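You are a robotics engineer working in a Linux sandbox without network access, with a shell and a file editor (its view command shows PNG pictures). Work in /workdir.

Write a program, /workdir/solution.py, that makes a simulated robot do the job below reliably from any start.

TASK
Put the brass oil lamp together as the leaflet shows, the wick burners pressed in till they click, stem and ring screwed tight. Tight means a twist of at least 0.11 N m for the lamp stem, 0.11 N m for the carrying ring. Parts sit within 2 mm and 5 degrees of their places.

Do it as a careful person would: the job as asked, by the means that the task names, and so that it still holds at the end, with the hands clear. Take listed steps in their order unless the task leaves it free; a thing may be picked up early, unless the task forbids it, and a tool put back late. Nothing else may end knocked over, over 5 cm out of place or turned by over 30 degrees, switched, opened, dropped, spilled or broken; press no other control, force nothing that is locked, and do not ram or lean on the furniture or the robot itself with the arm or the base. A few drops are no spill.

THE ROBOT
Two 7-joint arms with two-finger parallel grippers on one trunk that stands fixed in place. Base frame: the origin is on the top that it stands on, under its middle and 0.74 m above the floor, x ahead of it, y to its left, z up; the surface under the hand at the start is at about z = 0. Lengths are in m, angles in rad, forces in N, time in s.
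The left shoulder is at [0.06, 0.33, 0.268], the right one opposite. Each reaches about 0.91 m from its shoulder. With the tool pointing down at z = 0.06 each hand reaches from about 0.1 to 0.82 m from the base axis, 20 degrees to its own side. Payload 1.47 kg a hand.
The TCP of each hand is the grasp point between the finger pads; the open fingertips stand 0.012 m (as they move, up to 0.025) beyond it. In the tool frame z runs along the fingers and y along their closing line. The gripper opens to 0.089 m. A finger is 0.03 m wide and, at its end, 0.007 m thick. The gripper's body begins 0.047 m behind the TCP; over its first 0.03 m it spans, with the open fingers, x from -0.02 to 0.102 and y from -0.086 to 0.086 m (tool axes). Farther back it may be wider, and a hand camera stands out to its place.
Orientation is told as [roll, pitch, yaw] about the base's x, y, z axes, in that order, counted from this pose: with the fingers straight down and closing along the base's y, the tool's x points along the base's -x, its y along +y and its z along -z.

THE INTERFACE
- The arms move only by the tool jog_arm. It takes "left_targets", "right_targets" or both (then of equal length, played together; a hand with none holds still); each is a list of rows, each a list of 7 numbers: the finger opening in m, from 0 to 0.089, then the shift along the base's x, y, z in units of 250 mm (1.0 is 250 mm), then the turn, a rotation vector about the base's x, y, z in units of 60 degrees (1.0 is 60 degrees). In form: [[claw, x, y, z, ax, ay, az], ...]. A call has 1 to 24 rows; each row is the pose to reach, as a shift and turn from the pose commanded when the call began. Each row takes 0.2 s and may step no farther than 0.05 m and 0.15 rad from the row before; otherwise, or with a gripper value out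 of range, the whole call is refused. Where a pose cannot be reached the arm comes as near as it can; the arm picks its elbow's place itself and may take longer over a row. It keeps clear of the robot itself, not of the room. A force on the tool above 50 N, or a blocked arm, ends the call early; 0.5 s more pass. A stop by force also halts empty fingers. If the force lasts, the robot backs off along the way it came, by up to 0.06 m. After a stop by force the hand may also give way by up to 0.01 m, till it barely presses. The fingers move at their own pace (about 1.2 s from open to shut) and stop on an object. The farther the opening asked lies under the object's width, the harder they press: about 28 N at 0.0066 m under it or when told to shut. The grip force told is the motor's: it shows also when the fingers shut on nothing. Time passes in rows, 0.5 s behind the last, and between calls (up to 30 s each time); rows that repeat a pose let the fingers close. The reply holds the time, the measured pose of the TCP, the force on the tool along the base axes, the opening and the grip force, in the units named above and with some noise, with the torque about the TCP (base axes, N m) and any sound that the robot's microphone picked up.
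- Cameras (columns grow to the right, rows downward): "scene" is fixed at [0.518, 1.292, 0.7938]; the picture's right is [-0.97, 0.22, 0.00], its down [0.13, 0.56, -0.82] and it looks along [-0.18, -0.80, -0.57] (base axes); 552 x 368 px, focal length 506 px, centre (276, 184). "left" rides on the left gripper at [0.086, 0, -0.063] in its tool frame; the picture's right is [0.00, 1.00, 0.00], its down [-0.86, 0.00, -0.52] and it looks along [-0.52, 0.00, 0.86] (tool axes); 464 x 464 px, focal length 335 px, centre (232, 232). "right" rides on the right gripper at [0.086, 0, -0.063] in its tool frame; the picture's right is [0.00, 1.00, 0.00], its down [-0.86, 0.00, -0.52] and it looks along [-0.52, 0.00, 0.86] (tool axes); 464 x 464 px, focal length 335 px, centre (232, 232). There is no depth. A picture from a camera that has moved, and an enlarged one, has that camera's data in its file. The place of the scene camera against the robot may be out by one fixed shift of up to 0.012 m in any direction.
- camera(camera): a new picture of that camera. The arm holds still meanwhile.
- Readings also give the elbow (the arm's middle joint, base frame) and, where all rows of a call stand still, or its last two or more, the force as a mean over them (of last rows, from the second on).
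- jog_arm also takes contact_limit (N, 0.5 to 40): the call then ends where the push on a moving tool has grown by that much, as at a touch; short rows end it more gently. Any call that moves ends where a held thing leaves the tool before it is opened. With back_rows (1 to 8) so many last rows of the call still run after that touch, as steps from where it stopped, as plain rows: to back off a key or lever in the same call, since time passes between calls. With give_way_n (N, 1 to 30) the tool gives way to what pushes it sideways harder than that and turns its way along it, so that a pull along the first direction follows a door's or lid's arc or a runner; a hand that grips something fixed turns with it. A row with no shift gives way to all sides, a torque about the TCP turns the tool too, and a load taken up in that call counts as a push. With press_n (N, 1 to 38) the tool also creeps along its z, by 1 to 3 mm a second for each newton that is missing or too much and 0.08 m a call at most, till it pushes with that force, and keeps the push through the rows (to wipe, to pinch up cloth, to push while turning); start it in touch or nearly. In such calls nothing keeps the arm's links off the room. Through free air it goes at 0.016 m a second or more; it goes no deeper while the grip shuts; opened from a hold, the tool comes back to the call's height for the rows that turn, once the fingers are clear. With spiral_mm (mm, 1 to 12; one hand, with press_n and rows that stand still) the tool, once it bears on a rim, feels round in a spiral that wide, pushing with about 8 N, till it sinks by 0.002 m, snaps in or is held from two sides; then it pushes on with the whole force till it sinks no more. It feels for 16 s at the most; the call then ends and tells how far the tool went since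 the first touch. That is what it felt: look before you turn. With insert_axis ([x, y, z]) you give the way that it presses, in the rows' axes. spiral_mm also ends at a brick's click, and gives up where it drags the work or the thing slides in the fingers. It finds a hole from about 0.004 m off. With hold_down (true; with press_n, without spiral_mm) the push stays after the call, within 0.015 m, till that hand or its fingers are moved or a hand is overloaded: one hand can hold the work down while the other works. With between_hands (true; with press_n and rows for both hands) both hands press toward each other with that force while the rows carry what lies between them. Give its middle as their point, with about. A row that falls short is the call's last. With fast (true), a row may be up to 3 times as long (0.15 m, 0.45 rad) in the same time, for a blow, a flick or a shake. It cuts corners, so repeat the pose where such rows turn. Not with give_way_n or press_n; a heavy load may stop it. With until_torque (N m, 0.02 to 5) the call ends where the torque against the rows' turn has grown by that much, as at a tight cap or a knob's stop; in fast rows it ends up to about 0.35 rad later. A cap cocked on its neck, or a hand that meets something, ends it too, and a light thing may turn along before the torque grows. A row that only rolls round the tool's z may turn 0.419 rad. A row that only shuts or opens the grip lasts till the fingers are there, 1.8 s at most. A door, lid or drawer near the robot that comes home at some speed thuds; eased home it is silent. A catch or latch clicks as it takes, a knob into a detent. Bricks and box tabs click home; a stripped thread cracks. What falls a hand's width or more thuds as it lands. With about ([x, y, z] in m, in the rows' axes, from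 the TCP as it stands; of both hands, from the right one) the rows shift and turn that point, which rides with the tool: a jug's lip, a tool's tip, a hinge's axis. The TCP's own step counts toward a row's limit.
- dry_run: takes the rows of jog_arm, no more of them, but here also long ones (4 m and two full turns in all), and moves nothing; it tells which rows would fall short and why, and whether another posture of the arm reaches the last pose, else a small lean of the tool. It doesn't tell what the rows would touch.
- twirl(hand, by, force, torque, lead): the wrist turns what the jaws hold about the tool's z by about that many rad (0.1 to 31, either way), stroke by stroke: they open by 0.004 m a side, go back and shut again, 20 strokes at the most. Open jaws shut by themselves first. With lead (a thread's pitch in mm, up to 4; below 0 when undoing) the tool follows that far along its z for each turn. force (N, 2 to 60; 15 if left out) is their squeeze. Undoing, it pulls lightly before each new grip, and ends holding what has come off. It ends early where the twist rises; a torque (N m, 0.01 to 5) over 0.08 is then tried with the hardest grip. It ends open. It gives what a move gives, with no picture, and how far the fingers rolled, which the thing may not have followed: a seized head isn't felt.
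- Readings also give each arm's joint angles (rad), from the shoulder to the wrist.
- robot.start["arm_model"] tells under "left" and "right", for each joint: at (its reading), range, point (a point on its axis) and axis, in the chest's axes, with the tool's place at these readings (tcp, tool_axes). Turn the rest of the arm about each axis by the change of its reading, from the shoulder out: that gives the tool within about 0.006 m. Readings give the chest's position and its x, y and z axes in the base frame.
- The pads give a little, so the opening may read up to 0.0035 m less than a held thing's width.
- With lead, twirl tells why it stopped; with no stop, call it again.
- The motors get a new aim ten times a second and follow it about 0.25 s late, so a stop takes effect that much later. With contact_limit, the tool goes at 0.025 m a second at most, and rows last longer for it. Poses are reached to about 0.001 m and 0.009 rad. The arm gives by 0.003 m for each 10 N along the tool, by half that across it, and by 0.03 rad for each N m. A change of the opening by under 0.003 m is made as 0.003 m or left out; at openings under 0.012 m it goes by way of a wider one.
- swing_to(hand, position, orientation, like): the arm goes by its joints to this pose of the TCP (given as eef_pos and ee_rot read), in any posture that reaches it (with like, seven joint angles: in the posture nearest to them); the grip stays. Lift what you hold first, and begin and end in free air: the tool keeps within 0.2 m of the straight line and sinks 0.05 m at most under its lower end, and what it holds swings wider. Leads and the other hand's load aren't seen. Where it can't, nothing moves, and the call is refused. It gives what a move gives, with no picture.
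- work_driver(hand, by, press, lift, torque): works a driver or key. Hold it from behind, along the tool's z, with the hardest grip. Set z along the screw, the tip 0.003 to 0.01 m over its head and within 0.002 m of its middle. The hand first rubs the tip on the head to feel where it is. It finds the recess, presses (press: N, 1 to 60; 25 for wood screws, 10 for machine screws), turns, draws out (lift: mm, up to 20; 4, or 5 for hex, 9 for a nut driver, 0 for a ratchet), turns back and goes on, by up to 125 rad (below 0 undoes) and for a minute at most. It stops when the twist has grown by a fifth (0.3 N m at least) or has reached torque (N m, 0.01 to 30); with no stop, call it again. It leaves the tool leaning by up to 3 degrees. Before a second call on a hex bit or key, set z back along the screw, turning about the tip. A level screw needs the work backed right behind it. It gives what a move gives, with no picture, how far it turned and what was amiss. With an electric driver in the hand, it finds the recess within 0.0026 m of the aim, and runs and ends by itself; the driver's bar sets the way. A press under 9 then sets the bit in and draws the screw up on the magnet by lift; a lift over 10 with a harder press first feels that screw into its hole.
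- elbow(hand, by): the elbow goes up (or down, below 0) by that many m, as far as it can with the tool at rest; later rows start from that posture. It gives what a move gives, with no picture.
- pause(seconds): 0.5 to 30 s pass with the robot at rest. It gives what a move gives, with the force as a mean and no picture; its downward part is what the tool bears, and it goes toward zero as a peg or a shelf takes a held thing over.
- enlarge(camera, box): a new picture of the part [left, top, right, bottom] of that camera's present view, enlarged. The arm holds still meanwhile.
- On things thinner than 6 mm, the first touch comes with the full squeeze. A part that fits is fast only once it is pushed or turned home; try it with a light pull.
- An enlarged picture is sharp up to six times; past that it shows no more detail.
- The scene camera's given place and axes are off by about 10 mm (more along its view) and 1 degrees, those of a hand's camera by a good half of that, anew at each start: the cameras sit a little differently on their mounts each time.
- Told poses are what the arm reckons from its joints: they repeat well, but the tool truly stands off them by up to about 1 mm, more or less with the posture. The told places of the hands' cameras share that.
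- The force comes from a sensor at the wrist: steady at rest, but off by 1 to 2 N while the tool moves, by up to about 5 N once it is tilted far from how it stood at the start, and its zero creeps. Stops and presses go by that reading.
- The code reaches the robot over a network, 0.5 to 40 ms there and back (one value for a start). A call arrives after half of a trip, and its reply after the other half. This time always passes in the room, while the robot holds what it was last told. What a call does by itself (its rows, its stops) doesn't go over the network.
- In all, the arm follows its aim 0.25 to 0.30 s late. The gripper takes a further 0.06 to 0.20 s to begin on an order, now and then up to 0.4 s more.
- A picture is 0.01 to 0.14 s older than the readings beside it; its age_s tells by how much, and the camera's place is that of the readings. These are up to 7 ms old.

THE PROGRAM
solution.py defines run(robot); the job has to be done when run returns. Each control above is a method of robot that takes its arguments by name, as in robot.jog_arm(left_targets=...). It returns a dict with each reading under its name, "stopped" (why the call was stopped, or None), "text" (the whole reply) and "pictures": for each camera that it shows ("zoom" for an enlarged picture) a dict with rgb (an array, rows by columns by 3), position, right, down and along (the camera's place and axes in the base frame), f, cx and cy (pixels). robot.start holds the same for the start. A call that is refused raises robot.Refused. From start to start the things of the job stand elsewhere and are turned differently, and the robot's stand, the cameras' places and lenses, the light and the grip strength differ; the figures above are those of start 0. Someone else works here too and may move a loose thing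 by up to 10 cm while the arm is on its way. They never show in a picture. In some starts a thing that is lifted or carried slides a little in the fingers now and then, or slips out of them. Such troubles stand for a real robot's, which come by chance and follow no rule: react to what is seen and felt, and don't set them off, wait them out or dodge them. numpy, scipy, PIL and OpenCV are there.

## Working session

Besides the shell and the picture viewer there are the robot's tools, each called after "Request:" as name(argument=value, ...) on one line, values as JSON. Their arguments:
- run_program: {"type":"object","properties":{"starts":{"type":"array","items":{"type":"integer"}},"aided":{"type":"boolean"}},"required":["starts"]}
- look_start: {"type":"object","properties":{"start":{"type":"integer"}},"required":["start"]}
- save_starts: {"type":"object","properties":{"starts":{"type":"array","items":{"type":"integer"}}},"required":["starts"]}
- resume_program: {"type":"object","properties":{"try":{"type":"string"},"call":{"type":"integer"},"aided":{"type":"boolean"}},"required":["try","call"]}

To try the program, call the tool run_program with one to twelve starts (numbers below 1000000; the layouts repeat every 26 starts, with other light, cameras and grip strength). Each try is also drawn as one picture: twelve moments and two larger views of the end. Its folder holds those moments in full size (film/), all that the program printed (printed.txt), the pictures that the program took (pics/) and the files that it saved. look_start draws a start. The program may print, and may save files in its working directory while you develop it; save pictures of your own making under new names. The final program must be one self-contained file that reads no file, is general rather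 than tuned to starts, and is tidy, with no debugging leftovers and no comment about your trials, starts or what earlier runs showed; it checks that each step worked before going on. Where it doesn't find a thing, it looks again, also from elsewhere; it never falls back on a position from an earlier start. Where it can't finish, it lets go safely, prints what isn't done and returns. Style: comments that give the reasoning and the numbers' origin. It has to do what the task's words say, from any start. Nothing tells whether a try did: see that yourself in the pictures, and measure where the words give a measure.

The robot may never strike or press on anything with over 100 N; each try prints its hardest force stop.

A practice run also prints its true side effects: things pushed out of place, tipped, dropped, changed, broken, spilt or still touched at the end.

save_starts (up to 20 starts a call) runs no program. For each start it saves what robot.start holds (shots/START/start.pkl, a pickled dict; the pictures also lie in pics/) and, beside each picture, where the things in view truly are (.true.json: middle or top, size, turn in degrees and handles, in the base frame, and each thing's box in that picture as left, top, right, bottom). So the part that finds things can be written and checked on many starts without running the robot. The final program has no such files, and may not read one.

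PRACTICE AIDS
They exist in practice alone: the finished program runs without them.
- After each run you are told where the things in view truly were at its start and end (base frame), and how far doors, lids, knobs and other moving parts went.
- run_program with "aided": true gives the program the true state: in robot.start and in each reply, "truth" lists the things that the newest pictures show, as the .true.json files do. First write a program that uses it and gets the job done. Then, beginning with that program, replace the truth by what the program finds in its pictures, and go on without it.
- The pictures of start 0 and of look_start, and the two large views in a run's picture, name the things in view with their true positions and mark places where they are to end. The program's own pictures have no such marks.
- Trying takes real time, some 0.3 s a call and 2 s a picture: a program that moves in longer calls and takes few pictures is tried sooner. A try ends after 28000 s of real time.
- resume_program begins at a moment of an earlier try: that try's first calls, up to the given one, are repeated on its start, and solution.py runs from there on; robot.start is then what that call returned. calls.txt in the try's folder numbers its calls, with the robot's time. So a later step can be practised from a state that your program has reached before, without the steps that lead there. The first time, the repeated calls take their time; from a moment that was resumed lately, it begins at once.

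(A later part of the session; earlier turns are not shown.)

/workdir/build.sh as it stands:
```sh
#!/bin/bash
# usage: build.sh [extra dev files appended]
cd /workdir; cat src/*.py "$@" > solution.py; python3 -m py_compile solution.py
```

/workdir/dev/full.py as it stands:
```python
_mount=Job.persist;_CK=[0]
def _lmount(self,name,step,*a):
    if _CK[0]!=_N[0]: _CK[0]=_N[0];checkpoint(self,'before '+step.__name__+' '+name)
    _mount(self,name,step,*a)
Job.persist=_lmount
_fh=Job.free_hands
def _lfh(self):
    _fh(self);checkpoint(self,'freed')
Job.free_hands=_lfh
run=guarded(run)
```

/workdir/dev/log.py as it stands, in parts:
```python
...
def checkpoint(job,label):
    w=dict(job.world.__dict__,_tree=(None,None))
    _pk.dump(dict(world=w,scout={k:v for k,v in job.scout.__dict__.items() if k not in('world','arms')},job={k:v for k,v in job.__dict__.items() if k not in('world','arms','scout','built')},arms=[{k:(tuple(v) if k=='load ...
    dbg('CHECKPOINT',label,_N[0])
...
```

Request:
run_program(starts=[177,208,209,210,217,220,223,224,228,229,230])

```text
start 177: the program ran to its end; ended at 56 s after 44 calls; force stops 0; side effects: none; picture: runs/046_start177/film.png
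truly, at the start (base frame, m): lamp foot middle [0.217, 0.283, 0.026], turned -175.0 degrees; glazed bead middle [0.355, 0.343, 0.016], turned -153.0 degrees; font lid middle [0.366, 0.569, 0.015], turned 46.0 degrees; light shield middle [0.339, 0.519, 0.02], turned 5.0 degrees; lamp stem middle [0.26, 0.535, 0.113], turned -90.0 degrees; wick burner middle [0.365, 0.183, 0.007], turned 180.0 degrees; wick burner middle [0.371, 0.242, 0.007], turned 41.0 degrees; wick burner middle [0.343, -0.149, 0.007], turned 40.0 degrees; carrying ring middle [0.288, 0.044, 0.022], turned 126.0 degrees; leaflet middle [0.518, 0.296, 0.133], turned -87.0 degrees
truly, at the end (base frame, m): lamp foot middle [0.217, 0.283, 0.026], turned -175.0 degrees; glazed bead middle [0.355, 0.343, 0.016], turned -153.0 degrees; oil font middle [0.133, -0.112, 0.025], turned -105.0 degrees; font lid middle [0.366, 0.569, 0.015], turned 46.0 degrees; light shield middle [0.339, 0.519, 0.02], turned 5.0 degrees; lamp stem middle [0.26, 0.535, 0.113], turned -90.0 degrees; wick burner middle [0.365, 0.183, 0.007], turned 180.0 degrees; wick burner middle [0.371, 0.242, 0.007], turned 41.0 degrees; wick burner middle [0.343, -0.149, 0.007], turned 40.0 degrees; carrying ring middle [0.288, 0.044, 0.022], turned 126.0 degrees; leaflet middle [0.518, 0.296, 0.133], turned -87.0 degrees
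FAILED ^^^^^^^^^^^^^^^^^^^^^^^^^^^^^^^^^^^^^^^^^^^^^^^^^^^^^^^^^^^^^^^^^^^^^^^^^^^^^^^^^^^^^^^^^^^^^^^^
_pickle.PicklingError: Can't pickle <class '<run_path>.Picture'>: import of module '<run_path>' failed

start 208: the program ran to its end; ended at 56 s after 44 calls; force stops 0; side effects: none; picture: runs/046_start208/film.png
truly, at the start (base frame, m): lamp foot middle [0.357, 0.227, 0.026], turned -168.0 degrees; glazed bead middle [0.336, 0.41, 0.016], turned -163.0 degrees; oil font middle [0.274, -0.008, 0.023], turned -44.0 degrees; font lid middle [0.602, 0.316, 0.015], turned 62.0 degrees; light shield middle [0.311, 0.548, 0.02], turned 49.0 degrees; lamp stem middle [0.562, 0.407, 0.113], turned -135.0 degrees; wick burner middle [0.174, 0.233, 0.007], turned 62.0 degrees; wick burner middle [0.111, 0.183, 0.007], turned -103.0 degrees; wick burner middle [0.047, 0.116, 0.007], turned -46.0 degrees; carrying ring middle [0.178, 0.291, 0.006], turned -25.0 degrees; leaflet middle [0.597, 0.074, 0.133], turned -129.0 degrees
truly, at the end (base frame, m): lamp foot middle [0.357, 0.227, 0.026], turned -168.0 degrees; glazed bead middle [0.336, 0.41, 0.016], turned -163.0 degrees; oil font middle [0.274, -0.008, 0.023], turned -44.0 degrees; font lid middle [0.602, 0.316, 0.015], turned 62.0 degrees; light shield middle [0.311, 0.548, 0.02], turned 49.0 degrees; lamp stem middle [0.562, 0.407, 0.113], turned -135.0 degrees; wick burner middle [0.174, 0.233, 0.007], turned 62.0 degrees; wick burner middle [0.111, 0.183, 0.007], turned -103.0 degrees; wick burner middle [0.047, 0.116, 0.007], turned -46.0 degrees; carrying ring middle [0.178, 0.291, 0.006], turned -25.0 degrees; leaflet middle [0.597, 0.074, 0.133], turned -129.0 degrees
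FAILED ^^^^^^^^^^^^^^^^^^^^^^^^^^^^^^^^^^^^^^^^^^^^^^^^^^^^^^^^^^^^^^^^^^^^^^^^^^^^^^^^^^^^^^^^^^^^^^^^
_pickle.PicklingError: Can't pickle <class '<run_path>.Picture'>: import of module '<run_path>' failed

start 209: the program ran to its end; ended at 54 s after 45 calls; force stops 0; side effects: none; picture: runs/046_start209/film.png
truly, at the start (base frame, m): lamp foot middle [0.17, 0.163, 0.026], turned -2.0 degrees; oil font middle [0.301, -0.076, 0.025], turned -86.0 degrees; font lid middle [0.294, 0.295, 0.015], turned 162.0 degrees; light shield middle [0.276, 0.493, 0.025], turned 53.0 degrees; lamp stem middle [0.21, 0.485, 0.113], turned -90.0 degrees; wick burner middle [0.056, 0.072, 0.007], turned 116.0 degrees; wick burner middle [0.148, -0.22, 0.007], turned 121.0 degrees; wick burner middle [0.062, -0.134, 0.007], turned -151.0 degrees; carrying ring middle [0.043, 0.169, 0.006], turned 17.0 degrees; leaflet middle [0.465, 0.278, 0.133], turned -93.0 degrees
truly, at the end (base frame, m): lamp foot middle [0.17, 0.163, 0.026], turned -2.0 degrees; oil font middle [0.301, -0.076, 0.025], turned -86.0 degrees; font lid middle [0.294, 0.295, 0.015], turned 162.0 degrees; wick burner middle [0.056, 0.072, 0.007], turned 116.0 degrees; wick burner middle [0.148, -0.22, 0.007], turned 121.0 degrees; wick burner middle [0.062, -0.134, 0.007], turned -151.0 degrees; carrying ring middle [0.043, 0.169, 0.006], turned 17.0 degrees; leaflet middle [0.465, 0.278, 0.133], turned -93.0 degrees
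FAILED ^^^^^^^^^^^^^^^^^^^^^^^^^^^^^^^^^^^^^^^^^^^^^^^^^^^^^^^^^^^^^^^^^^^^^^^^^^^^^^^^^^^^^^^^^^^^^^^^
_pickle.PicklingError: Can't pickle <class '<run_path>.Picture'>: import of module '<run_path>' failed

start 210: the program ran to its end; ended at 58 s after 44 calls; force stops 0; side effects: none; picture: runs/046_start210/film.png
truly, at the start (base frame, m): lamp foot middle [0.282, -0.065, 0.026], turned -83.0 degrees; glazed bead middle [0.281, 0.096, 0.026], turned -109.0 degrees; oil font middle [0.425, -0.359, 0.025], turned 90.0 degrees; font lid middle [0.296, 0.293, 0.015], turned 102.0 degrees; light shield middle [0.117, 0.156, 0.02], turned 67.0 degrees; lamp stem middle [0.31, 0.185, 0.113], turned -90.0 degrees; wick burner middle [0.444, -0.109, 0.007], turned 64.0 degrees; wick burner middle [0.156, -0.105, 0.007], turned 84.0 degrees; carrying ring middle [0.318, -0.328, 0.022], turned 115.0 degrees; leaflet middle [0.617, -0.172, 0.133], turned -90.0 degrees
truly, at the end (base frame, m): lamp foot middle [0.282, -0.065, 0.026], turned -83.0 degrees; glazed bead middle [0.281, 0.096, 0.026], turned -109.0 degrees; oil font middle [0.425, -0.359, 0.025], turned 90.0 degrees; font lid middle [0.296, 0.293, 0.015], turned 102.0 degrees; light shield middle [0.117, 0.156, 0.02], turned 67.0 degrees; lamp stem middle [0.31, 0.185, 0.113], turned -90.0 degrees; wick burner middle [0.444, -0.109, 0.007], turned 64.0 degrees; wick burner middle [0.218, -0.504, 0.007], turned -130.0 degrees; wick burner middle [0.156, -0.105, 0.007], turned 84.0 degrees; carrying ring middle [0.318, -0.328, 0.022], turned 115.0 degrees; leaflet middle [0.617, -0.172, 0.133], turned -90.0 degrees
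FAILED ^^^^^^^^^^^^^^^^^^^^^^^^^^^^^^^^^^^^^^^^^^^^^^^^^^^^^^^^^^^^^^^^^^^^^^^^^^^^^^^^^^^^^^^^^^^^^^^^
_pickle.PicklingError: Can't pickle <class '<run_path>.Picture'>: import of module '<run_path>' failed

start 217: the program ran to its end; ended at 54 s after 45 calls; force stops 0; side effects: none; picture: runs/046_start217/film.png
truly, at the start (base frame, m): lamp foot middle [0.239, 0.251, 0.026], turned 17.0 degrees; glazed bead middle [0.464, 0.408, 0.016], turned -152.0 degrees; oil font middle [0.409, -0.077, 0.025], turned 8.0 degrees; font lid middle [0.223, 0.53, 0.021], turned -126.0 degrees; light shield middle [0.233, 0.571, 0.025], turned -180.0 degrees; lamp stem middle [0.31, 0.485, 0.113], turned -90.0 degrees; wick burner middle [0.186, 0.122, 0.007], turned 132.0 degrees; wick burner middle [0.109, -0.034, 0.007], turned -62.0 degrees; wick burner middle [0.346, -0.211, 0.007], turned 148.0 degrees; carrying ring middle [0.31, 0.09, 0.006], turned -174.0 degrees; leaflet middle [0.597, 0.159, 0.133], turned -92.0 degrees
truly, at the end (base frame, m): lamp foot middle [0.239, 0.251, 0.026], turned 17.0 degrees; oil font middle [0.409, -0.077, 0.025], turned 8.0 degrees; lamp stem middle [0.31, 0.485, 0.113], turned -90.0 degrees; wick burner middle [0.186, 0.122, 0.007], turned 132.0 degrees; wick burner middle [0.109, -0.034, 0.007], turned -62.0 degrees; wick burner middle [0.346, -0.211, 0.007], turned 148.0 degrees; carrying ring middle [0.31, 0.09, 0.006], turned -174.0 degrees; leaflet middle [0.597, 0.159, 0.133], turned -92.0 degrees
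FAILED ^^^^^^^^^^^^^^^^^^^^^^^^^^^^^^^^^^^^^^^^^^^^^^^^^^^^^^^^^^^^^^^^^^^^^^^^^^^^^^^^^^^^^^^^^^^^^^^^
_pickle.PicklingError: Can't pickle <class '<run_path>.Picture'>: import of module '<run_path>' failed

start 220: the program ran to its end; ended at 57 s after 45 calls; force stops 0; side effects: none; picture: runs/046_start220/film.png
truly, at the start (base frame, m): lamp foot middle [0.426, 0.176, 0.026], turned -25.0 degrees; glazed bead middle [0.443, 0.497, 0.016], turned -46.0 degrees; oil font middle [0.1, -0.108, 0.025], turned -50.0 degrees; font lid middle [0.291, 0.32, 0.015], turned 85.0 degrees; light shield middle [0.249, 0.421, 0.02], turned 109.0 degrees; lamp stem middle [0.562, 0.407, 0.113], turned -135.0 degrees; wick burner middle [0.356, 0.016, 0.007], turned 162.0 degrees; carrying ring middle [0.154, 0.086, 0.022], turned 27.0 degrees; leaflet middle [0.553, -0.006, 0.133], turned -135.0 degrees
truly, at the end (base frame, m): lamp foot middle [0.426, 0.176, 0.026], turned -25.0 degrees; glazed bead middle [0.443, 0.497, 0.016], turned -46.0 degrees; font lid middle [0.291, 0.32, 0.015], turned 85.0 degrees; light shield middle [0.249, 0.421, 0.02], turned 109.0 degrees; lamp stem middle [0.562, 0.407, 0.113], turned -135.0 degrees; wick burner middle [0.27, 0.149, 0.007], turned 5.0 degrees; wick burner middle [0.356, 0.016, 0.007], turned 162.0 degrees; carrying ring middle [0.154, 0.086, 0.022], turned 27.0 degrees; leaflet middle [0.553, -0.006, 0.133], turned -135.0 degrees
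FAILED ^^^^^^^^^^^^^^^^^^^^^^^^^^^^^^^^^^^^^^^^^^^^^^^^^^^^^^^^^^^^^^^^^^^^^^^^^^^^^^^^^^^^^^^^^^^^^^^^
_pickle.PicklingError: Can't pickle <class '<run_path>.Picture'>: import of module '<run_path>' failed

start 223: the program ran to its end; ended at 53 s after 44 calls; force stops 0; side effects: none; picture: runs/046_start223/film.png
truly, at the start (base frame, m): lamp foot middle [0.283, 0.196, 0.026], turned -9.0 degrees; glazed bead middle [0.276, 0.379, 0.026], turned -96.0 degrees; oil font middle [0.348, 0.009, 0.041], turned -160.0 degrees; font lid middle [0.105, 0.184, 0.015], turned -25.0 degrees; light shield middle [0.496, 0.487, 0.02], turned -51.0 degrees; lamp stem middle [0.31, 0.485, 0.113], turned -90.0 degrees; wick burner middle [0.331, -0.248, 0.007], turned 48.0 degrees; wick burner middle [0.165, 0.039, 0.007], turned -150.0 degrees; wick burner middle [0.163, -0.116, 0.007], turned -104.0 degrees; carrying ring middle [0.413, -0.109, 0.006], turned 55.0 degrees; leaflet middle [0.577, 0.164, 0.133], turned -98.0 degrees
truly, at the end (base frame, m): lamp foot middle [0.283, 0.196, 0.026], turned -9.0 degrees; glazed bead middle [0.276, 0.379, 0.026], turned -96.0 degrees; oil font middle [0.348, 0.009, 0.041], turned -160.0 degrees; font lid middle [0.105, 0.184, 0.015], turned -25.0 degrees; light shield middle [0.496, 0.487, 0.02], turned -51.0 degrees; lamp stem middle [0.31, 0.485, 0.113], turned -90.0 degrees; wick burner middle [0.331, -0.248, 0.007], turned 48.0 degrees; wick burner middle [0.165, 0.039, 0.007], turned -150.0 degrees; wick burner middle [0.163, -0.116, 0.007], turned -104.0 degrees; carrying ring middle [0.413, -0.109, 0.006], turned 55.0 degrees; leaflet middle [0.577, 0.164, 0.133], turned -98.0 degrees
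FAILED ^^^^^^^^^^^^^^^^^^^^^^^^^^^^^^^^^^^^^^^^^^^^^^^^^^^^^^^^^^^^^^^^^^^^^^^^^^^^^^^^^^^^^^^^^^^^^^^^
_pickle.PicklingError: Can't pickle <class '<run_path>.Picture'>: import of module '<run_path>' failed

start 224: the program ran to its end; ended at 53 s after 44 calls; force stops 0; side effects: none; picture: runs/046_start224/film.png
truly, at the start (base frame, m): lamp foot middle [0.19, -0.176, 0.026], turned -141.0 degrees; glazed bead middle [0.181, 0.105, 0.016], turned 47.0 degrees; oil font middle [0.391, -0.408, 0.026], turned 9.0 degrees; font lid middle [0.16, -0.014, 0.015], turned 47.0 degrees; light shield middle [0.37, 0.141, 0.02], turned 94.0 degrees; lamp stem middle [0.31, 0.085, 0.113], turned -90.0 degrees; wick burner middle [0.352, -0.245, 0.007], turned 174.0 degrees; wick burner middle [0.188, -0.614, 0.007], turned 102.0 degrees; wick burner middle [0.415, -0.315, 0.007], turned 180.0 degrees; leaflet middle [0.576, -0.196, 0.133], turned -91.0 degrees
truly, at the end (base frame, m): lamp foot middle [0.19, -0.176, 0.026], turned -141.0 degrees; glazed bead middle [0.181, 0.105, 0.016], turned 47.0 degrees; oil font middle [0.391, -0.408, 0.026], turned 9.0 degrees; font lid middle [0.16, -0.014, 0.015], turned 47.0 degrees; light shield middle [0.37, 0.141, 0.02], turned 94.0 degrees; lamp stem middle [0.31, 0.085, 0.113], turned -90.0 degrees; wick burner middle [0.352, -0.245, 0.007], turned 174.0 degrees; wick burner middle [0.415, -0.315, 0.007], turned 180.0 degrees; carrying ring middle [0.192, -0.397, 0.006], turned 175.0 degrees; leaflet middle [0.576, -0.196, 0.133], turned -91.0 degrees
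FAILED ^^^^^^^^^^^^^^^^^^^^^^^^^^^^^^^^^^^^^^^^^^^^^^^^^^^^^^^^^^^^^^^^^^^^^^^^^^^^^^^^^^^^^^^^^^^^^^^^
_pickle.PicklingError: Can't pickle <class '<run_path>.Picture'>: import of module '<run_path>' failed

start 228: the program ran to its end; ended at 54 s after 44 calls; force stops 0; side effects: none; picture: runs/046_start228/film.png
truly, at the start (base frame, m): lamp foot middle [0.234, -0.091, 0.026], turned -124.0 degrees; glazed bead middle [0.159, 0.152, 0.016], turned -55.0 degrees; oil font middle [0.407, -0.34, 0.025], turned 22.0 degrees; font lid middle [0.411, 0.049, 0.015], turned -141.0 degrees; light shield middle [0.414, -0.087, 0.02], turned 174.0 degrees; lamp stem middle [0.31, 0.185, 0.113], turned -90.0 degrees; wick burner middle [0.456, -0.484, 0.007], turned 145.0 degrees; wick burner middle [0.07, -0.165, 0.007], turned -91.0 degrees; wick burner middle [0.389, -0.214, 0.007], turned 91.0 degrees; carrying ring middle [0.246, -0.502, 0.006], turned -138.0 degrees; leaflet middle [0.592, -0.049, 0.133], turned -90.0 degrees
truly, at the end (base frame, m): lamp foot middle [0.234, -0.091, 0.026], turned -124.0 degrees; glazed bead middle [0.159, 0.152, 0.016], turned -55.0 degrees; oil font middle [0.407, -0.34, 0.025], turned 22.0 degrees; font lid middle [0.411, 0.049, 0.015], turned -141.0 degrees; light shield middle [0.414, -0.087, 0.02], turned 174.0 degrees; lamp stem middle [0.31, 0.185, 0.113], turned -90.0 degrees; wick burner middle [0.07, -0.165, 0.007], turned -91.0 degrees; wick burner middle [0.389, -0.214, 0.007], turned 91.0 degrees; carrying ring middle [0.246, -0.502, 0.006], turned -138.0 degrees; leaflet middle [0.592, -0.049, 0.133], turned -90.0 degrees
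FAILED ^^^^^^^^^^^^^^^^^^^^^^^^^^^^^^^^^^^^^^^^^^^^^^^^^^^^^^^^^^^^^^^^^^^^^^^^^^^^^^^^^^^^^^^^^^^^^^^^
_pickle.PicklingError: Can't pickle <class '<run_path>.Picture'>: import of module '<run_path>' failed

start 229: the program ran to its end; ended at 54 s after 44 calls; force stops 0; side effects: none; picture: runs/046_start229/film.png
truly, at the start (base frame, m): lamp foot middle [0.217, 0.283, 0.026], turned -175.0 degrees; glazed bead middle [0.355, 0.343, 0.016], turned -153.0 degrees; oil font middle [0.133, -0.112, 0.025], turned -105.0 degrees; font lid middle [0.366, 0.569, 0.015], turned 46.0 degrees; light shield middle [0.34, 0.519, 0.02], turned 4.0 degrees; lamp stem middle [0.26, 0.535, 0.113], turned -90.0 degrees; wick burner middle [0.365, 0.183, 0.007], turned 180.0 degrees; wick burner middle [0.371, 0.241, 0.007], turned 41.0 degrees; wick burner middle [0.342, -0.149, 0.007], turned 40.0 degrees; carrying ring middle [0.288, 0.044, 0.022], turned 126.0 degrees; leaflet middle [0.518, 0.296, 0.133], turned -87.0 degrees
truly, at the end (base frame, m): lamp foot middle [0.217, 0.283, 0.026], turned -175.0 degrees; glazed bead middle [0.355, 0.343, 0.016], turned -153.0 degrees; oil font middle [0.133, -0.112, 0.025], turned -105.0 degrees; lamp stem middle [0.26, 0.535, 0.113], turned -90.0 degrees; wick burner middle [0.365, 0.183, 0.007], turned 180.0 degrees; wick burner middle [0.371, 0.241, 0.007], turned 41.0 degrees; wick burner middle [0.342, -0.149, 0.007], turned 40.0 degrees; carrying ring middle [0.288, 0.044, 0.022], turned 126.0 degrees; leaflet middle [0.518, 0.296, 0.133], turned -87.0 degrees
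FAILED ^^^^^^^^^^^^^^^^^^^^^^^^^^^^^^^^^^^^^^^^^^^^^^^^^^^^^^^^^^^^^^^^^^^^^^^^^^^^^^^^^^^^^^^^^^^^^^^^
_pickle.PicklingError: Can't pickle <class '<run_path>.Picture'>: import of module '<run_path>' failed

start 230: the program ran to its end; ended at 54 s after 45 calls; force stops 0; side effects: none; picture: runs/046_start230/film.png
truly, at the start (base frame, m): lamp foot middle [0.252, 0.297, 0.026], turned 173.0 degrees; glazed bead middle [0.583, 0.314, 0.016], turned -179.0 degrees; oil font middle [0.101, -0.086, 0.025], turned 165.0 degrees; font lid middle [0.419, 0.209, 0.015], turned 23.0 degrees; light shield middle [0.362, 0.39, 0.02], turned -131.0 degrees; lamp stem middle [0.562, 0.407, 0.113], turned -135.0 degrees; wick burner middle [0.366, 0.008, 0.007], turned 144.0 degrees; wick burner middle [0.368, 0.127, 0.007], turned 28.0 degrees; carrying ring middle [0.052, 0.103, 0.006], turned 74.0 degrees; leaflet middle [0.52, -0.058, 0.133], turned -137.0 degrees
truly, at the end (base frame, m): lamp foot middle [0.252, 0.297, 0.026], turned 173.0 degrees; glazed bead middle [0.583, 0.314, 0.016], turned -179.0 degrees; oil font middle [0.101, -0.086, 0.025], turned 165.0 degrees; font lid middle [0.419, 0.209, 0.015], turned 23.0 degrees; light shield middle [0.362, 0.39, 0.02], turned -131.0 degrees; lamp stem middle [0.562, 0.407, 0.113], turned -135.0 degrees; wick burner middle [0.366, 0.008, 0.007], turned 144.0 degrees; wick burner middle [0.368, 0.127, 0.007], turned 28.0 degrees; carrying ring middle [0.052, 0.103, 0.006], turned 74.0 degrees; leaflet middle [0.52, -0.058, 0.133], turned -137.0 degrees
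FAILED ^^^^^^^^^^^^^^^^^^^^^^^^^^^^^^^^^^^^^^^^^^^^^^^^^^^^^^^^^^^^^^^^^^^^^^^^^^^^^^^^^^^^^^^^^^^^^^^^
_pickle.PicklingError: Can't pickle <class '<run_path>.Picture'>: import of module '<run_path>' failed
```

```bash
cd /workdir && sed -i "s/scout={k:v for k,v in job.scout.__dict__.items() if k not in('world','arms')}/scout={k:v for k,v in job.scout.__dict__.items() if k not in('world','arms','first_pictures')}/" dev/log.py && grep -c "first_pictures" dev/log.py && ./build.sh dev/log.py dev/full.py && rm -rf runs/046_* && df -h /workdir | tail -1
```

```text
1
/dev/vda        252G   11G   71G  14% /
```

Request:
run_program(starts=[177,208,209,210,217,220,223,224,228,229,230])

```text
start 177: the program ran to its end; ended at 1195 s after 816 calls; force stops 0; side effects: none; picture: runs/047_start177/film.png
truly, at the start (base frame, m): lamp foot middle [0.217, 0.283, 0.026], turned -175.0 degrees; glazed bead middle [0.355, 0.343, 0.016], turned -153.0 degrees; font lid middle [0.366, 0.569, 0.015], turned 46.0 degrees; light shield middle [0.339, 0.519, 0.02], turned 5.0 degrees; lamp stem middle [0.26, 0.535, 0.113], turned -90.0 degrees; wick burner middle [0.365, 0.183, 0.007], turned 180.0 degrees; wick burner middle [0.371, 0.242, 0.007], turned 41.0 degrees; wick burner middle [0.343, -0.149, 0.007], turned 40.0 degrees; carrying ring middle [0.288, 0.044, 0.022], turned 126.0 degrees; leaflet middle [0.518, 0.296, 0.133], turned -87.0 degrees
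truly, at the end (base frame, m): lamp foot middle [0.216, 0.283, 0.026], turned -175.0 degrees; glazed bead middle [0.216, 0.283, 0.102], turned 147.0 degrees; oil font middle [0.22, 0.296, 0.143], turned 164.0 degrees; font lid middle [0.217, 0.283, 0.177], turned -60.0 degrees; light shield middle [0.208, 0.292, 0.216], turned 45.0 degrees; lamp stem middle [0.216, 0.283, 0.143], turned -157.0 degrees; wick burner middle [0.163, 0.269, 0.162], turned -73.0 degrees; wick burner middle [0.255, 0.243, 0.162], turned -54.0 degrees; wick burner middle [0.231, 0.336, 0.162], turned 71.0 degrees; carrying ring middle [0.216, 0.283, 0.265], turned 180.0 degrees; leaflet middle [0.518, 0.296, 0.133], turned -87.0 degrees
burner 2: the wick burner has not clicked home
The lamp is assembled.

start 208: the program ran to its end; ended at 1322 s after 888 calls; force stops 0; side effects: none; picture: runs/047_start208/film.png
truly, at the start (base frame, m): lamp foot middle [0.357, 0.227, 0.026], turned -168.0 degrees; glazed bead middle [0.336, 0.41, 0.016], turned -163.0 degrees; oil font middle [0.274, -0.008, 0.023], turned -44.0 degrees; font lid middle [0.602, 0.316, 0.015], turned 62.0 degrees; light shield middle [0.311, 0.548, 0.02], turned 49.0 degrees; lamp stem middle [0.562, 0.407, 0.113], turned -135.0 degrees; wick burner middle [0.174, 0.233, 0.007], turned 62.0 degrees; wick burner middle [0.111, 0.183, 0.007], turned -103.0 degrees; wick burner middle [0.047, 0.116, 0.007], turned -46.0 degrees; carrying ring middle [0.178, 0.291, 0.006], turned -25.0 degrees; leaflet middle [0.597, 0.074, 0.133], turned -129.0 degrees
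truly, at the end (base frame, m): lamp foot middle [0.357, 0.227, 0.026], turned -168.0 degrees; glazed bead middle [0.357, 0.227, 0.102], turned 155.0 degrees; oil font middle [0.367, 0.217, 0.143], turned 43.0 degrees; font lid middle [0.357, 0.228, 0.177], turned 92.0 degrees; light shield middle [0.354, 0.216, 0.216], turned 162.0 degrees; lamp stem middle [0.357, 0.227, 0.143], turned 177.0 degrees; wick burner middle [0.395, 0.187, 0.162], turned 178.0 degrees; wick burner middle [0.304, 0.215, 0.162], turned -163.0 degrees; wick burner middle [0.374, 0.28, 0.162], turned -149.0 degrees; carrying ring middle [0.357, 0.227, 0.265], turned 71.0 degrees
burner 3: the wick burner is no longer where it was
The lamp is assembled.

start 209: the program ran to its end; ended at 1400 s after 912 calls; force stops 0; side effects: none; picture: runs/047_start209/film.png
truly, at the start (base frame, m): lamp foot middle [0.17, 0.163, 0.026], turned -2.0 degrees; oil font middle [0.301, -0.076, 0.025], turned -86.0 degrees; font lid middle [0.294, 0.295, 0.015], turned 162.0 degrees; light shield middle [0.276, 0.493, 0.025], turned 53.0 degrees; lamp stem middle [0.21, 0.485, 0.113], turned -90.0 degrees; wick burner middle [0.056, 0.072, 0.007], turned 116.0 degrees; wick burner middle [0.148, -0.22, 0.007], turned 121.0 degrees; wick burner middle [0.062, -0.134, 0.007], turned -151.0 degrees; carrying ring middle [0.043, 0.169, 0.006], turned 17.0 degrees; leaflet middle [0.465, 0.278, 0.133], turned -93.0 degrees
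truly, at the end (base frame, m): lamp foot middle [0.171, 0.163, 0.026], turned -4.0 degrees; oil font middle [0.172, 0.149, 0.143], turned -1.0 degrees; font lid middle [0.172, 0.163, 0.177], turned 124.0 degrees; light shield middle [0.172, 0.175, 0.216], turned -1.0 degrees; lamp stem middle [0.171, 0.163, 0.143], turned -171.0 degrees; wick burner middle [0.171, 0.108, 0.162], turned -17.0 degrees; wick burner middle [0.124, 0.191, 0.162], turned -166.0 degrees; wick burner middle [0.22, 0.19, 0.162], turned -56.0 degrees; carrying ring middle [0.171, 0.163, 0.265], turned 150.0 degrees
The lamp is assembled.

start 210: the program ran to its end; ended at 1285 s after 828 calls; force stops 0; side effects: none; picture: runs/047_start210/film.png
truly, at the start (base frame, m): lamp foot middle [0.282, -0.065, 0.026], turned -83.0 degrees; glazed bead middle [0.281, 0.096, 0.026], turned -109.0 degrees; oil font middle [0.425, -0.359, 0.025], turned 90.0 degrees; font lid middle [0.296, 0.293, 0.015], turned 102.0 degrees; light shield middle [0.117, 0.156, 0.02], turned 67.0 degrees; lamp stem middle [0.31, 0.185, 0.113], turned -90.0 degrees; wick burner middle [0.444, -0.109, 0.007], turned 64.0 degrees; wick burner middle [0.156, -0.105, 0.007], turned 84.0 degrees; carrying ring middle [0.318, -0.328, 0.022], turned 115.0 degrees; leaflet middle [0.617, -0.172, 0.133], turned -90.0 degrees
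truly, at the end (base frame, m): lamp foot middle [0.282, -0.064, 0.026], turned -84.0 degrees; glazed bead middle [0.282, -0.064, 0.102], turned 50.0 degrees; oil font middle [0.269, -0.06, 0.143], turned -108.0 degrees; font lid middle [0.282, -0.065, 0.177], turned 109.0 degrees; light shield middle [0.273, -0.072, 0.216], turned 131.0 degrees; lamp stem middle [0.282, -0.064, 0.143], turned -97.0 degrees; wick burner middle [0.293, -0.119, 0.162], turned -57.0 degrees; wick burner middle [0.23, -0.047, 0.162], turned 128.0 degrees; wick burner middle [0.323, -0.028, 0.162], turned 46.0 degrees; carrying ring middle [0.282, -0.064, 0.265], turned -120.0 degrees
font: the oil font jammed on the stem
The lamp is assembled.

start 217: the program ran to its end; ended at 1156 s after 765 calls; force stops 0; side effects: none; picture: runs/047_start217/film.png
truly, at the start (base frame, m): lamp foot middle [0.239, 0.251, 0.026], turned 17.0 degrees; glazed bead middle [0.464, 0.408, 0.016], turned -152.0 degrees; oil font middle [0.409, -0.077, 0.025], turned 8.0 degrees; font lid middle [0.223, 0.53, 0.021], turned -126.0 degrees; light shield middle [0.233, 0.571, 0.025], turned -180.0 degrees; lamp stem middle [0.31, 0.485, 0.113], turned -90.0 degrees; wick burner middle [0.186, 0.122, 0.007], turned 132.0 degrees; wick burner middle [0.109, -0.034, 0.007], turned -62.0 degrees; wick burner middle [0.346, -0.211, 0.007], turned 148.0 degrees; carrying ring middle [0.31, 0.09, 0.006], turned -174.0 degrees; leaflet middle [0.597, 0.159, 0.133], turned -92.0 degrees
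truly, at the end (base frame, m): lamp foot middle [0.238, 0.251, 0.026], turned 17.0 degrees; oil font middle [0.249, 0.26, 0.143], turned 131.0 degrees; font lid middle [0.238, 0.251, 0.177], turned -50.0 degrees; light shield middle [0.23, 0.243, 0.216], turned 131.0 degrees; lamp stem middle [0.238, 0.251, 0.143], turned -121.0 degrees; wick burner middle [0.187, 0.268, 0.162], turned -97.0 degrees; wick burner middle [0.28, 0.287, 0.162], turned -64.0 degrees; wick burner middle [0.25, 0.197, 0.162], turned -49.0 degrees; carrying ring middle [0.238, 0.251, 0.265], turned -141.0 degrees
The lamp is assembled.

start 220: the program ran to its end; ended at 1328 s after 895 calls; force stops 0; side effects: none; picture: runs/047_start220/film.png
truly, at the start (base frame, m): lamp foot middle [0.426, 0.176, 0.026], turned -25.0 degrees; glazed bead middle [0.443, 0.497, 0.016], turned -46.0 degrees; oil font middle [0.1, -0.108, 0.025], turned -50.0 degrees; font lid middle [0.291, 0.32, 0.015], turned 85.0 degrees; light shield middle [0.249, 0.421, 0.02], turned 109.0 degrees; lamp stem middle [0.562, 0.407, 0.113], turned -135.0 degrees; wick burner middle [0.356, 0.016, 0.007], turned 162.0 degrees; carrying ring middle [0.154, 0.086, 0.022], turned 27.0 degrees; leaflet middle [0.553, -0.006, 0.133], turned -135.0 degrees
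truly, at the end (base frame, m): lamp foot middle [0.426, 0.176, 0.026], turned -25.0 degrees; oil font middle [0.412, 0.179, 0.143], turned -106.0 degrees; font lid middle [0.426, 0.176, 0.177], turned 4.0 degrees; light shield middle [0.418, 0.167, 0.216], turned 134.0 degrees; lamp stem middle [0.426, 0.176, 0.143], turned -176.0 degrees; wick burner middle [0.439, 0.122, 0.162], turned -168.0 degrees; wick burner middle [0.465, 0.214, 0.162], turned 65.0 degrees; wick burner middle [0.373, 0.19, 0.162], turned -176.0 degrees; carrying ring middle [0.426, 0.176, 0.265], turned -75.0 degrees; leaflet middle [0.553, -0.006, 0.133], turned -135.0 degrees
The lamp is assembled.

start 223: the program ran to its end; ended at 1176 s after 779 calls; force stops 0; side effects: none; picture: runs/047_start223/film.png
truly, at the start (base frame, m): lamp foot middle [0.283, 0.196, 0.026], turned -9.0 degrees; glazed bead middle [0.276, 0.379, 0.026], turned -96.0 degrees; oil font middle [0.348, 0.009, 0.041], turned -160.0 degrees; font lid middle [0.105, 0.184, 0.015], turned -25.0 degrees; light shield middle [0.496, 0.487, 0.02], turned -51.0 degrees; lamp stem middle [0.31, 0.485, 0.113], turned -90.0 degrees; wick burner middle [0.331, -0.248, 0.007], turned 48.0 degrees; wick burner middle [0.165, 0.039, 0.007], turned -150.0 degrees; wick burner middle [0.163, -0.116, 0.007], turned -104.0 degrees; carrying ring middle [0.413, -0.109, 0.006], turned 55.0 degrees; leaflet middle [0.577, 0.164, 0.133], turned -98.0 degrees
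truly, at the end (base frame, m): lamp foot middle [0.283, 0.195, 0.026], turned -10.0 degrees; glazed bead middle [0.283, 0.196, 0.102], turned -122.0 degrees; oil font middle [0.269, 0.198, 0.143], turned -104.0 degrees; font lid middle [0.283, 0.195, 0.177], turned 43.0 degrees; light shield middle [0.275, 0.187, 0.216], turned 137.0 degrees; lamp stem middle [0.283, 0.195, 0.143], turned -125.0 degrees; wick burner middle [0.298, 0.142, 0.162], turned -89.0 degrees; wick burner middle [0.321, 0.235, 0.162], turned 40.0 degrees; wick burner middle [0.229, 0.208, 0.162], turned -114.0 degrees; carrying ring middle [0.283, 0.195, 0.265], turned -118.0 degrees
lid: the right arm cannot go there
The lamp is assembled.

start 224: the program ran to its end; ended at 1221 s after 811 calls; force stops 0; side effects: none; picture: runs/047_start224/film.png
truly, at the start (base frame, m): lamp foot middle [0.19, -0.176, 0.026], turned -141.0 degrees; glazed bead middle [0.181, 0.105, 0.016], turned 47.0 degrees; oil font middle [0.391, -0.408, 0.026], turned 9.0 degrees; font lid middle [0.16, -0.014, 0.015], turned 47.0 degrees; light shield middle [0.37, 0.141, 0.02], turned 94.0 degrees; lamp stem middle [0.31, 0.085, 0.113], turned -90.0 degrees; wick burner middle [0.352, -0.245, 0.007], turned 174.0 degrees; wick burner middle [0.188, -0.614, 0.007], turned 102.0 degrees; wick burner middle [0.415, -0.315, 0.007], turned 180.0 degrees; leaflet middle [0.576, -0.196, 0.133], turned -91.0 degrees
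truly, at the end (base frame, m): lamp foot middle [0.19, -0.176, 0.026], turned -143.0 degrees; glazed bead middle [0.19, -0.176, 0.102], turned -40.0 degrees; oil font middle [0.2, -0.185, 0.143], turned 46.0 degrees; font lid middle [0.19, -0.175, 0.177], turned 26.0 degrees; light shield middle [0.187, -0.187, 0.216], turned 167.0 degrees; lamp stem middle [0.19, -0.176, 0.143], turned -127.0 degrees; wick burner middle [0.137, -0.191, 0.162], turned 91.0 degrees; wick burner middle [0.23, -0.213, 0.162], turned -84.0 degrees; wick burner middle [0.203, -0.122, 0.162], turned -15.0 degrees; carrying ring middle [0.19, -0.176, 0.265], turned -97.0 degrees
The lamp is assembled.

start 228: the program ran to its end; ended at 1254 s after 832 calls; force stops 0; side effects: none; picture: runs/047_start228/film.png
truly, at the start (base frame, m): lamp foot middle [0.234, -0.091, 0.026], turned -124.0 degrees; glazed bead middle [0.159, 0.152, 0.016], turned -55.0 degrees; oil font middle [0.407, -0.34, 0.025], turned 22.0 degrees; font lid middle [0.411, 0.049, 0.015], turned -141.0 degrees; light shield middle [0.414, -0.087, 0.02], turned 174.0 degrees; lamp stem middle [0.31, 0.185, 0.113], turned -90.0 degrees; wick burner middle [0.456, -0.484, 0.007], turned 145.0 degrees; wick burner middle [0.07, -0.165, 0.007], turned -91.0 degrees; wick burner middle [0.389, -0.214, 0.007], turned 91.0 degrees; carrying ring middle [0.246, -0.502, 0.006], turned -138.0 degrees; leaflet middle [0.592, -0.049, 0.133], turned -90.0 degrees
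truly, at the end (base frame, m): lamp foot middle [0.234, -0.09, 0.026], turned -126.0 degrees; glazed bead middle [0.234, -0.09, 0.102], turned 18.0 degrees; oil font middle [0.247, -0.095, 0.143], turned 70.0 degrees; font lid middle [0.234, -0.09, 0.177], turned -175.0 degrees; light shield middle [0.223, -0.086, 0.216], turned 70.0 degrees; lamp stem middle [0.234, -0.09, 0.143], turned -114.0 degrees; wick burner middle [0.286, -0.109, 0.162], turned -64.0 degrees; wick burner middle [0.225, -0.036, 0.162], turned 11.0 degrees; wick burner middle [0.192, -0.125, 0.162], turned -53.0 degrees; carrying ring middle [0.234, -0.09, 0.265], turned -83.0 degrees
bead: the glazed bead is no longer where it was
shield: the right arm was stopped: stopped (right hand): the held thing left the tool; the commanded pose is now the measured one
The lamp is assembled.

start 229: the program did not end by itself; ended at 829 s after 579 calls; force stops 0; side effects: none; picture: runs/047_start229/film.png
truly, at the start (base frame, m): lamp foot middle [0.217, 0.283, 0.026], turned -175.0 degrees; glazed bead middle [0.355, 0.343, 0.016], turned -153.0 degrees; oil font middle [0.133, -0.112, 0.025], turned -105.0 degrees; font lid middle [0.366, 0.569, 0.015], turned 46.0 degrees; light shield middle [0.34, 0.519, 0.02], turned 4.0 degrees; lamp stem middle [0.26, 0.535, 0.113], turned -90.0 degrees; wick burner middle [0.365, 0.183, 0.007], turned 180.0 degrees; wick burner middle [0.371, 0.241, 0.007], turned 41.0 degrees; wick burner middle [0.342, -0.149, 0.007], turned 40.0 degrees; carrying ring middle [0.288, 0.044, 0.022], turned 126.0 degrees; leaflet middle [0.518, 0.296, 0.133], turned -87.0 degrees
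truly, at the end (base frame, m): lamp foot middle [0.217, 0.283, 0.026], turned -175.0 degrees; glazed bead middle [0.217, 0.282, 0.102], turned -102.0 degrees; oil font middle [0.217, 0.296, 0.143], turned 179.0 degrees; font lid middle [0.217, 0.283, 0.177], turned -13.0 degrees; light shield middle [0.34, 0.519, 0.02], turned 4.0 degrees; lamp stem middle [0.217, 0.283, 0.143], turned -137.0 degrees; wick burner middle [0.218, 0.337, 0.162], turned 89.0 degrees; wick burner middle [0.264, 0.254, 0.162], turned -61.0 degrees; wick burner middle [0.169, 0.256, 0.162], turned -60.0 degrees; carrying ring middle [0.288, 0.044, 0.022], turned 126.0 degrees; leaflet middle [0.518, 0.296, 0.133], turned -87.0 degrees
burner 3: the fingers closed to 4 mm on the wick burner

start 230: the program ran to its end; ended at 1088 s after 741 calls; force stops 0; side effects: none; picture: runs/047_start230/film.png
truly, at the start (base frame, m): lamp foot middle [0.252, 0.297, 0.026], turned 173.0 degrees; glazed bead middle [0.583, 0.314, 0.016], turned -179.0 degrees; oil font middle [0.101, -0.086, 0.025], turned 165.0 degrees; font lid middle [0.419, 0.209, 0.015], turned 23.0 degrees; light shield middle [0.362, 0.39, 0.02], turned -131.0 degrees; lamp stem middle [0.562, 0.407, 0.113], turned -135.0 degrees; wick burner middle [0.366, 0.008, 0.007], turned 144.0 degrees; wick burner middle [0.368, 0.127, 0.007], turned 28.0 degrees; carrying ring middle [0.052, 0.103, 0.006], turned 74.0 degrees; leaflet middle [0.52, -0.058, 0.133], turned -137.0 degrees
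truly, at the end (base frame, m): lamp foot middle [0.252, 0.297, 0.026], turned 172.0 degrees; glazed bead middle [0.252, 0.297, 0.102], turned 100.0 degrees; oil font middle [0.266, 0.3, 0.143], turned 101.0 degrees; font lid middle [0.253, 0.297, 0.177], turned 19.0 degrees; light shield middle [0.241, 0.295, 0.216], turned 100.0 degrees; lamp stem middle [0.252, 0.297, 0.143], turned -168.0 degrees; wick burner middle [0.306, 0.308, 0.162], turned -90.0 degrees; wick burner middle [0.234, 0.246, 0.162], turned -37.0 degrees; wick burner middle [0.216, 0.339, 0.162], turned 41.0 degrees; carrying ring middle [0.252, 0.297, 0.265], turned -153.0 degrees
The lamp is assembled.
```

```bash
cd /workdir && ls -la runs/047_start229 | head -40; tail -12 runs/047_start229/log.txt | cut -c1-260; echo; tail -5 runs/047_start229/calls.txt | cut -c1-400; cat runs/047_start229/printed.txt; free -g; nproc; ls -la --time-style=full-iso runs/047_*/log.txt
```

```text
total 38336
drwxr-xr-x   4 agent agent    4096 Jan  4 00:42 .
drwxr-xr-x 152 agent agent    4096 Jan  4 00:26 ..
-rw-r--r--   1 agent agent   11501 Jan  1  1970 calls.txt
drwxr-xr-x   2 agent agent    4096 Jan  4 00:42 film
-rw-r--r--   1 agent agent 1644456 Jan  1  1970 film.png
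-rw-r--r--   1 agent agent   70231 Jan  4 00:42 log.txt
drwxr-xr-x   2 agent agent   12288 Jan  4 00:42 pics
-rw-r--r--   1 agent agent      56 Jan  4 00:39 printed.txt
-rw-r--r--   1 agent agent  141671 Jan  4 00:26 solution.py
-rw-r--r--   1 agent agent 3732012 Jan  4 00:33 state_194.pkl
-rw-r--r--   1 agent agent 3731873 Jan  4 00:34 state_232.pkl
-rw-r--r--   1 agent agent 3732197 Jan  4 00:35 state_275.pkl
-rw-r--r--   1 agent agent 3732745 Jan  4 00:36 state_340.pkl
-rw-r--r--   1 agent agent 3733503 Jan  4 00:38 state_431.pkl
-rw-r--r--   1 agent agent 3734399 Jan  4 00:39 state_448.pkl
-rw-r--r--   1 agent agent 3729689 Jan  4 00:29 state_45.pkl
-rw-r--r--   1 agent agent 3734202 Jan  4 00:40 state_523.pkl
-rw-r--r--   1 agent agent 3734743 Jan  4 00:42 state_571.pkl
-rw-r--r--   1 agent agent 3730153 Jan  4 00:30 state_77.pkl
#572 l enlarge
#573 t824/944 r swing_to -> [237.7 173.  258.1] F [-0.8  1.4  0.1] M [-0.17 -0.09 -0.06] w20.8/0N dq0.09
#574 r enlarge
  :: first_good F44 font lid q0.88 [145 119] [216.8 283.2 163.3] lean0.0 yaw-138.8 moved [0.6 0.7 1.3] [-0.  0. -0.] [0s]
  :: first_good F45 oil font q0.96 [203 181] [216.5 282.7 118.6] lean0.2 yaw-61.1 moved [0.5 0.2 0.6] [ 0.4  0.2 -0. ] [0s]
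  :: measure [216.4 282.7 117.4] lean0.3 yaw-61.1 lamp [216.6 283.1 162. ] lean0.0 yaw-138.8 [1s]
  :: inspect -0.6 mm high [1s]
#575 t826/947 l swing_to -> [337.8 516.9 162. ] F [-0.8 -0.2  0.6] M [ 0.04 -0.11 -0.02] w22.8/0N dq0.07
#576 l enlarge
#577 t830/950 l swing_to -> [351.4 451.2 144.7] F [ 0.2 -0.7  0.3] M [ 0.11  0.01 -0.02] w22.8/0N dq0.04
#578 l enlarge
  :: recognise shield q0.96 [199 177] [341.1 495.9  31.4] lean90.0 yaw4.3 [0s]

574 824.1 s enlarge
575 826.3 s swing_to
576 826.3 s enlarge
577 829.5 s swing_to
578 829.5 s enlarge
burner 3: the fingers closed to 4 mm on the wick burner
               total        used        free      shared  buff/cache   available
Mem:               3           0           2           0           1           3
Swap:              0           0           0
2
-rw-r--r-- 1 agent agent 103026 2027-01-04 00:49:52.485238885 +0000 runs/047_start177/log.txt
-rw-r--r-- 1 agent agent 112347 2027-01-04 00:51:34.981243208 +0000 runs/047_start208/log.txt
-rw-r--r-- 1 agent agent 115396 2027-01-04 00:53:14.929247424 +0000 runs/047_start209/log.txt
-rw-r--r-- 1 agent agent 102804 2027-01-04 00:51:07.101245027 +0000 runs/047_start210/log.txt
-rw-r--r-- 1 agent agent  93575 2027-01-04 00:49:34.397414170 +0000 runs/047_start217/log.txt
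-rw-r--r-- 1 agent agent 112448 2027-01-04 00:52:21.110914943 +0000 runs/047_start220/log.txt
-rw-r--r-- 1 agent agent  96410 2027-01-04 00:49:00.386166923 +0000 runs/047_start223/log.txt
-rw-r--r-- 1 agent agent 102570 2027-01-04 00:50:19.041929632 +0000 runs/047_start224/log.txt
-rw-r--r-- 1 agent agent 102616 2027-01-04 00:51:26.425242848 +0000 runs/047_start228/log.txt
-rw-r--r-- 1 agent agent  70231 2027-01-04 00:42:19.109219763 +0000 runs/047_start229/log.txt
-rw-r--r-- 1 agent agent  92349 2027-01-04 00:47:54.285233900 +0000 runs/047_start230/log.txt
```

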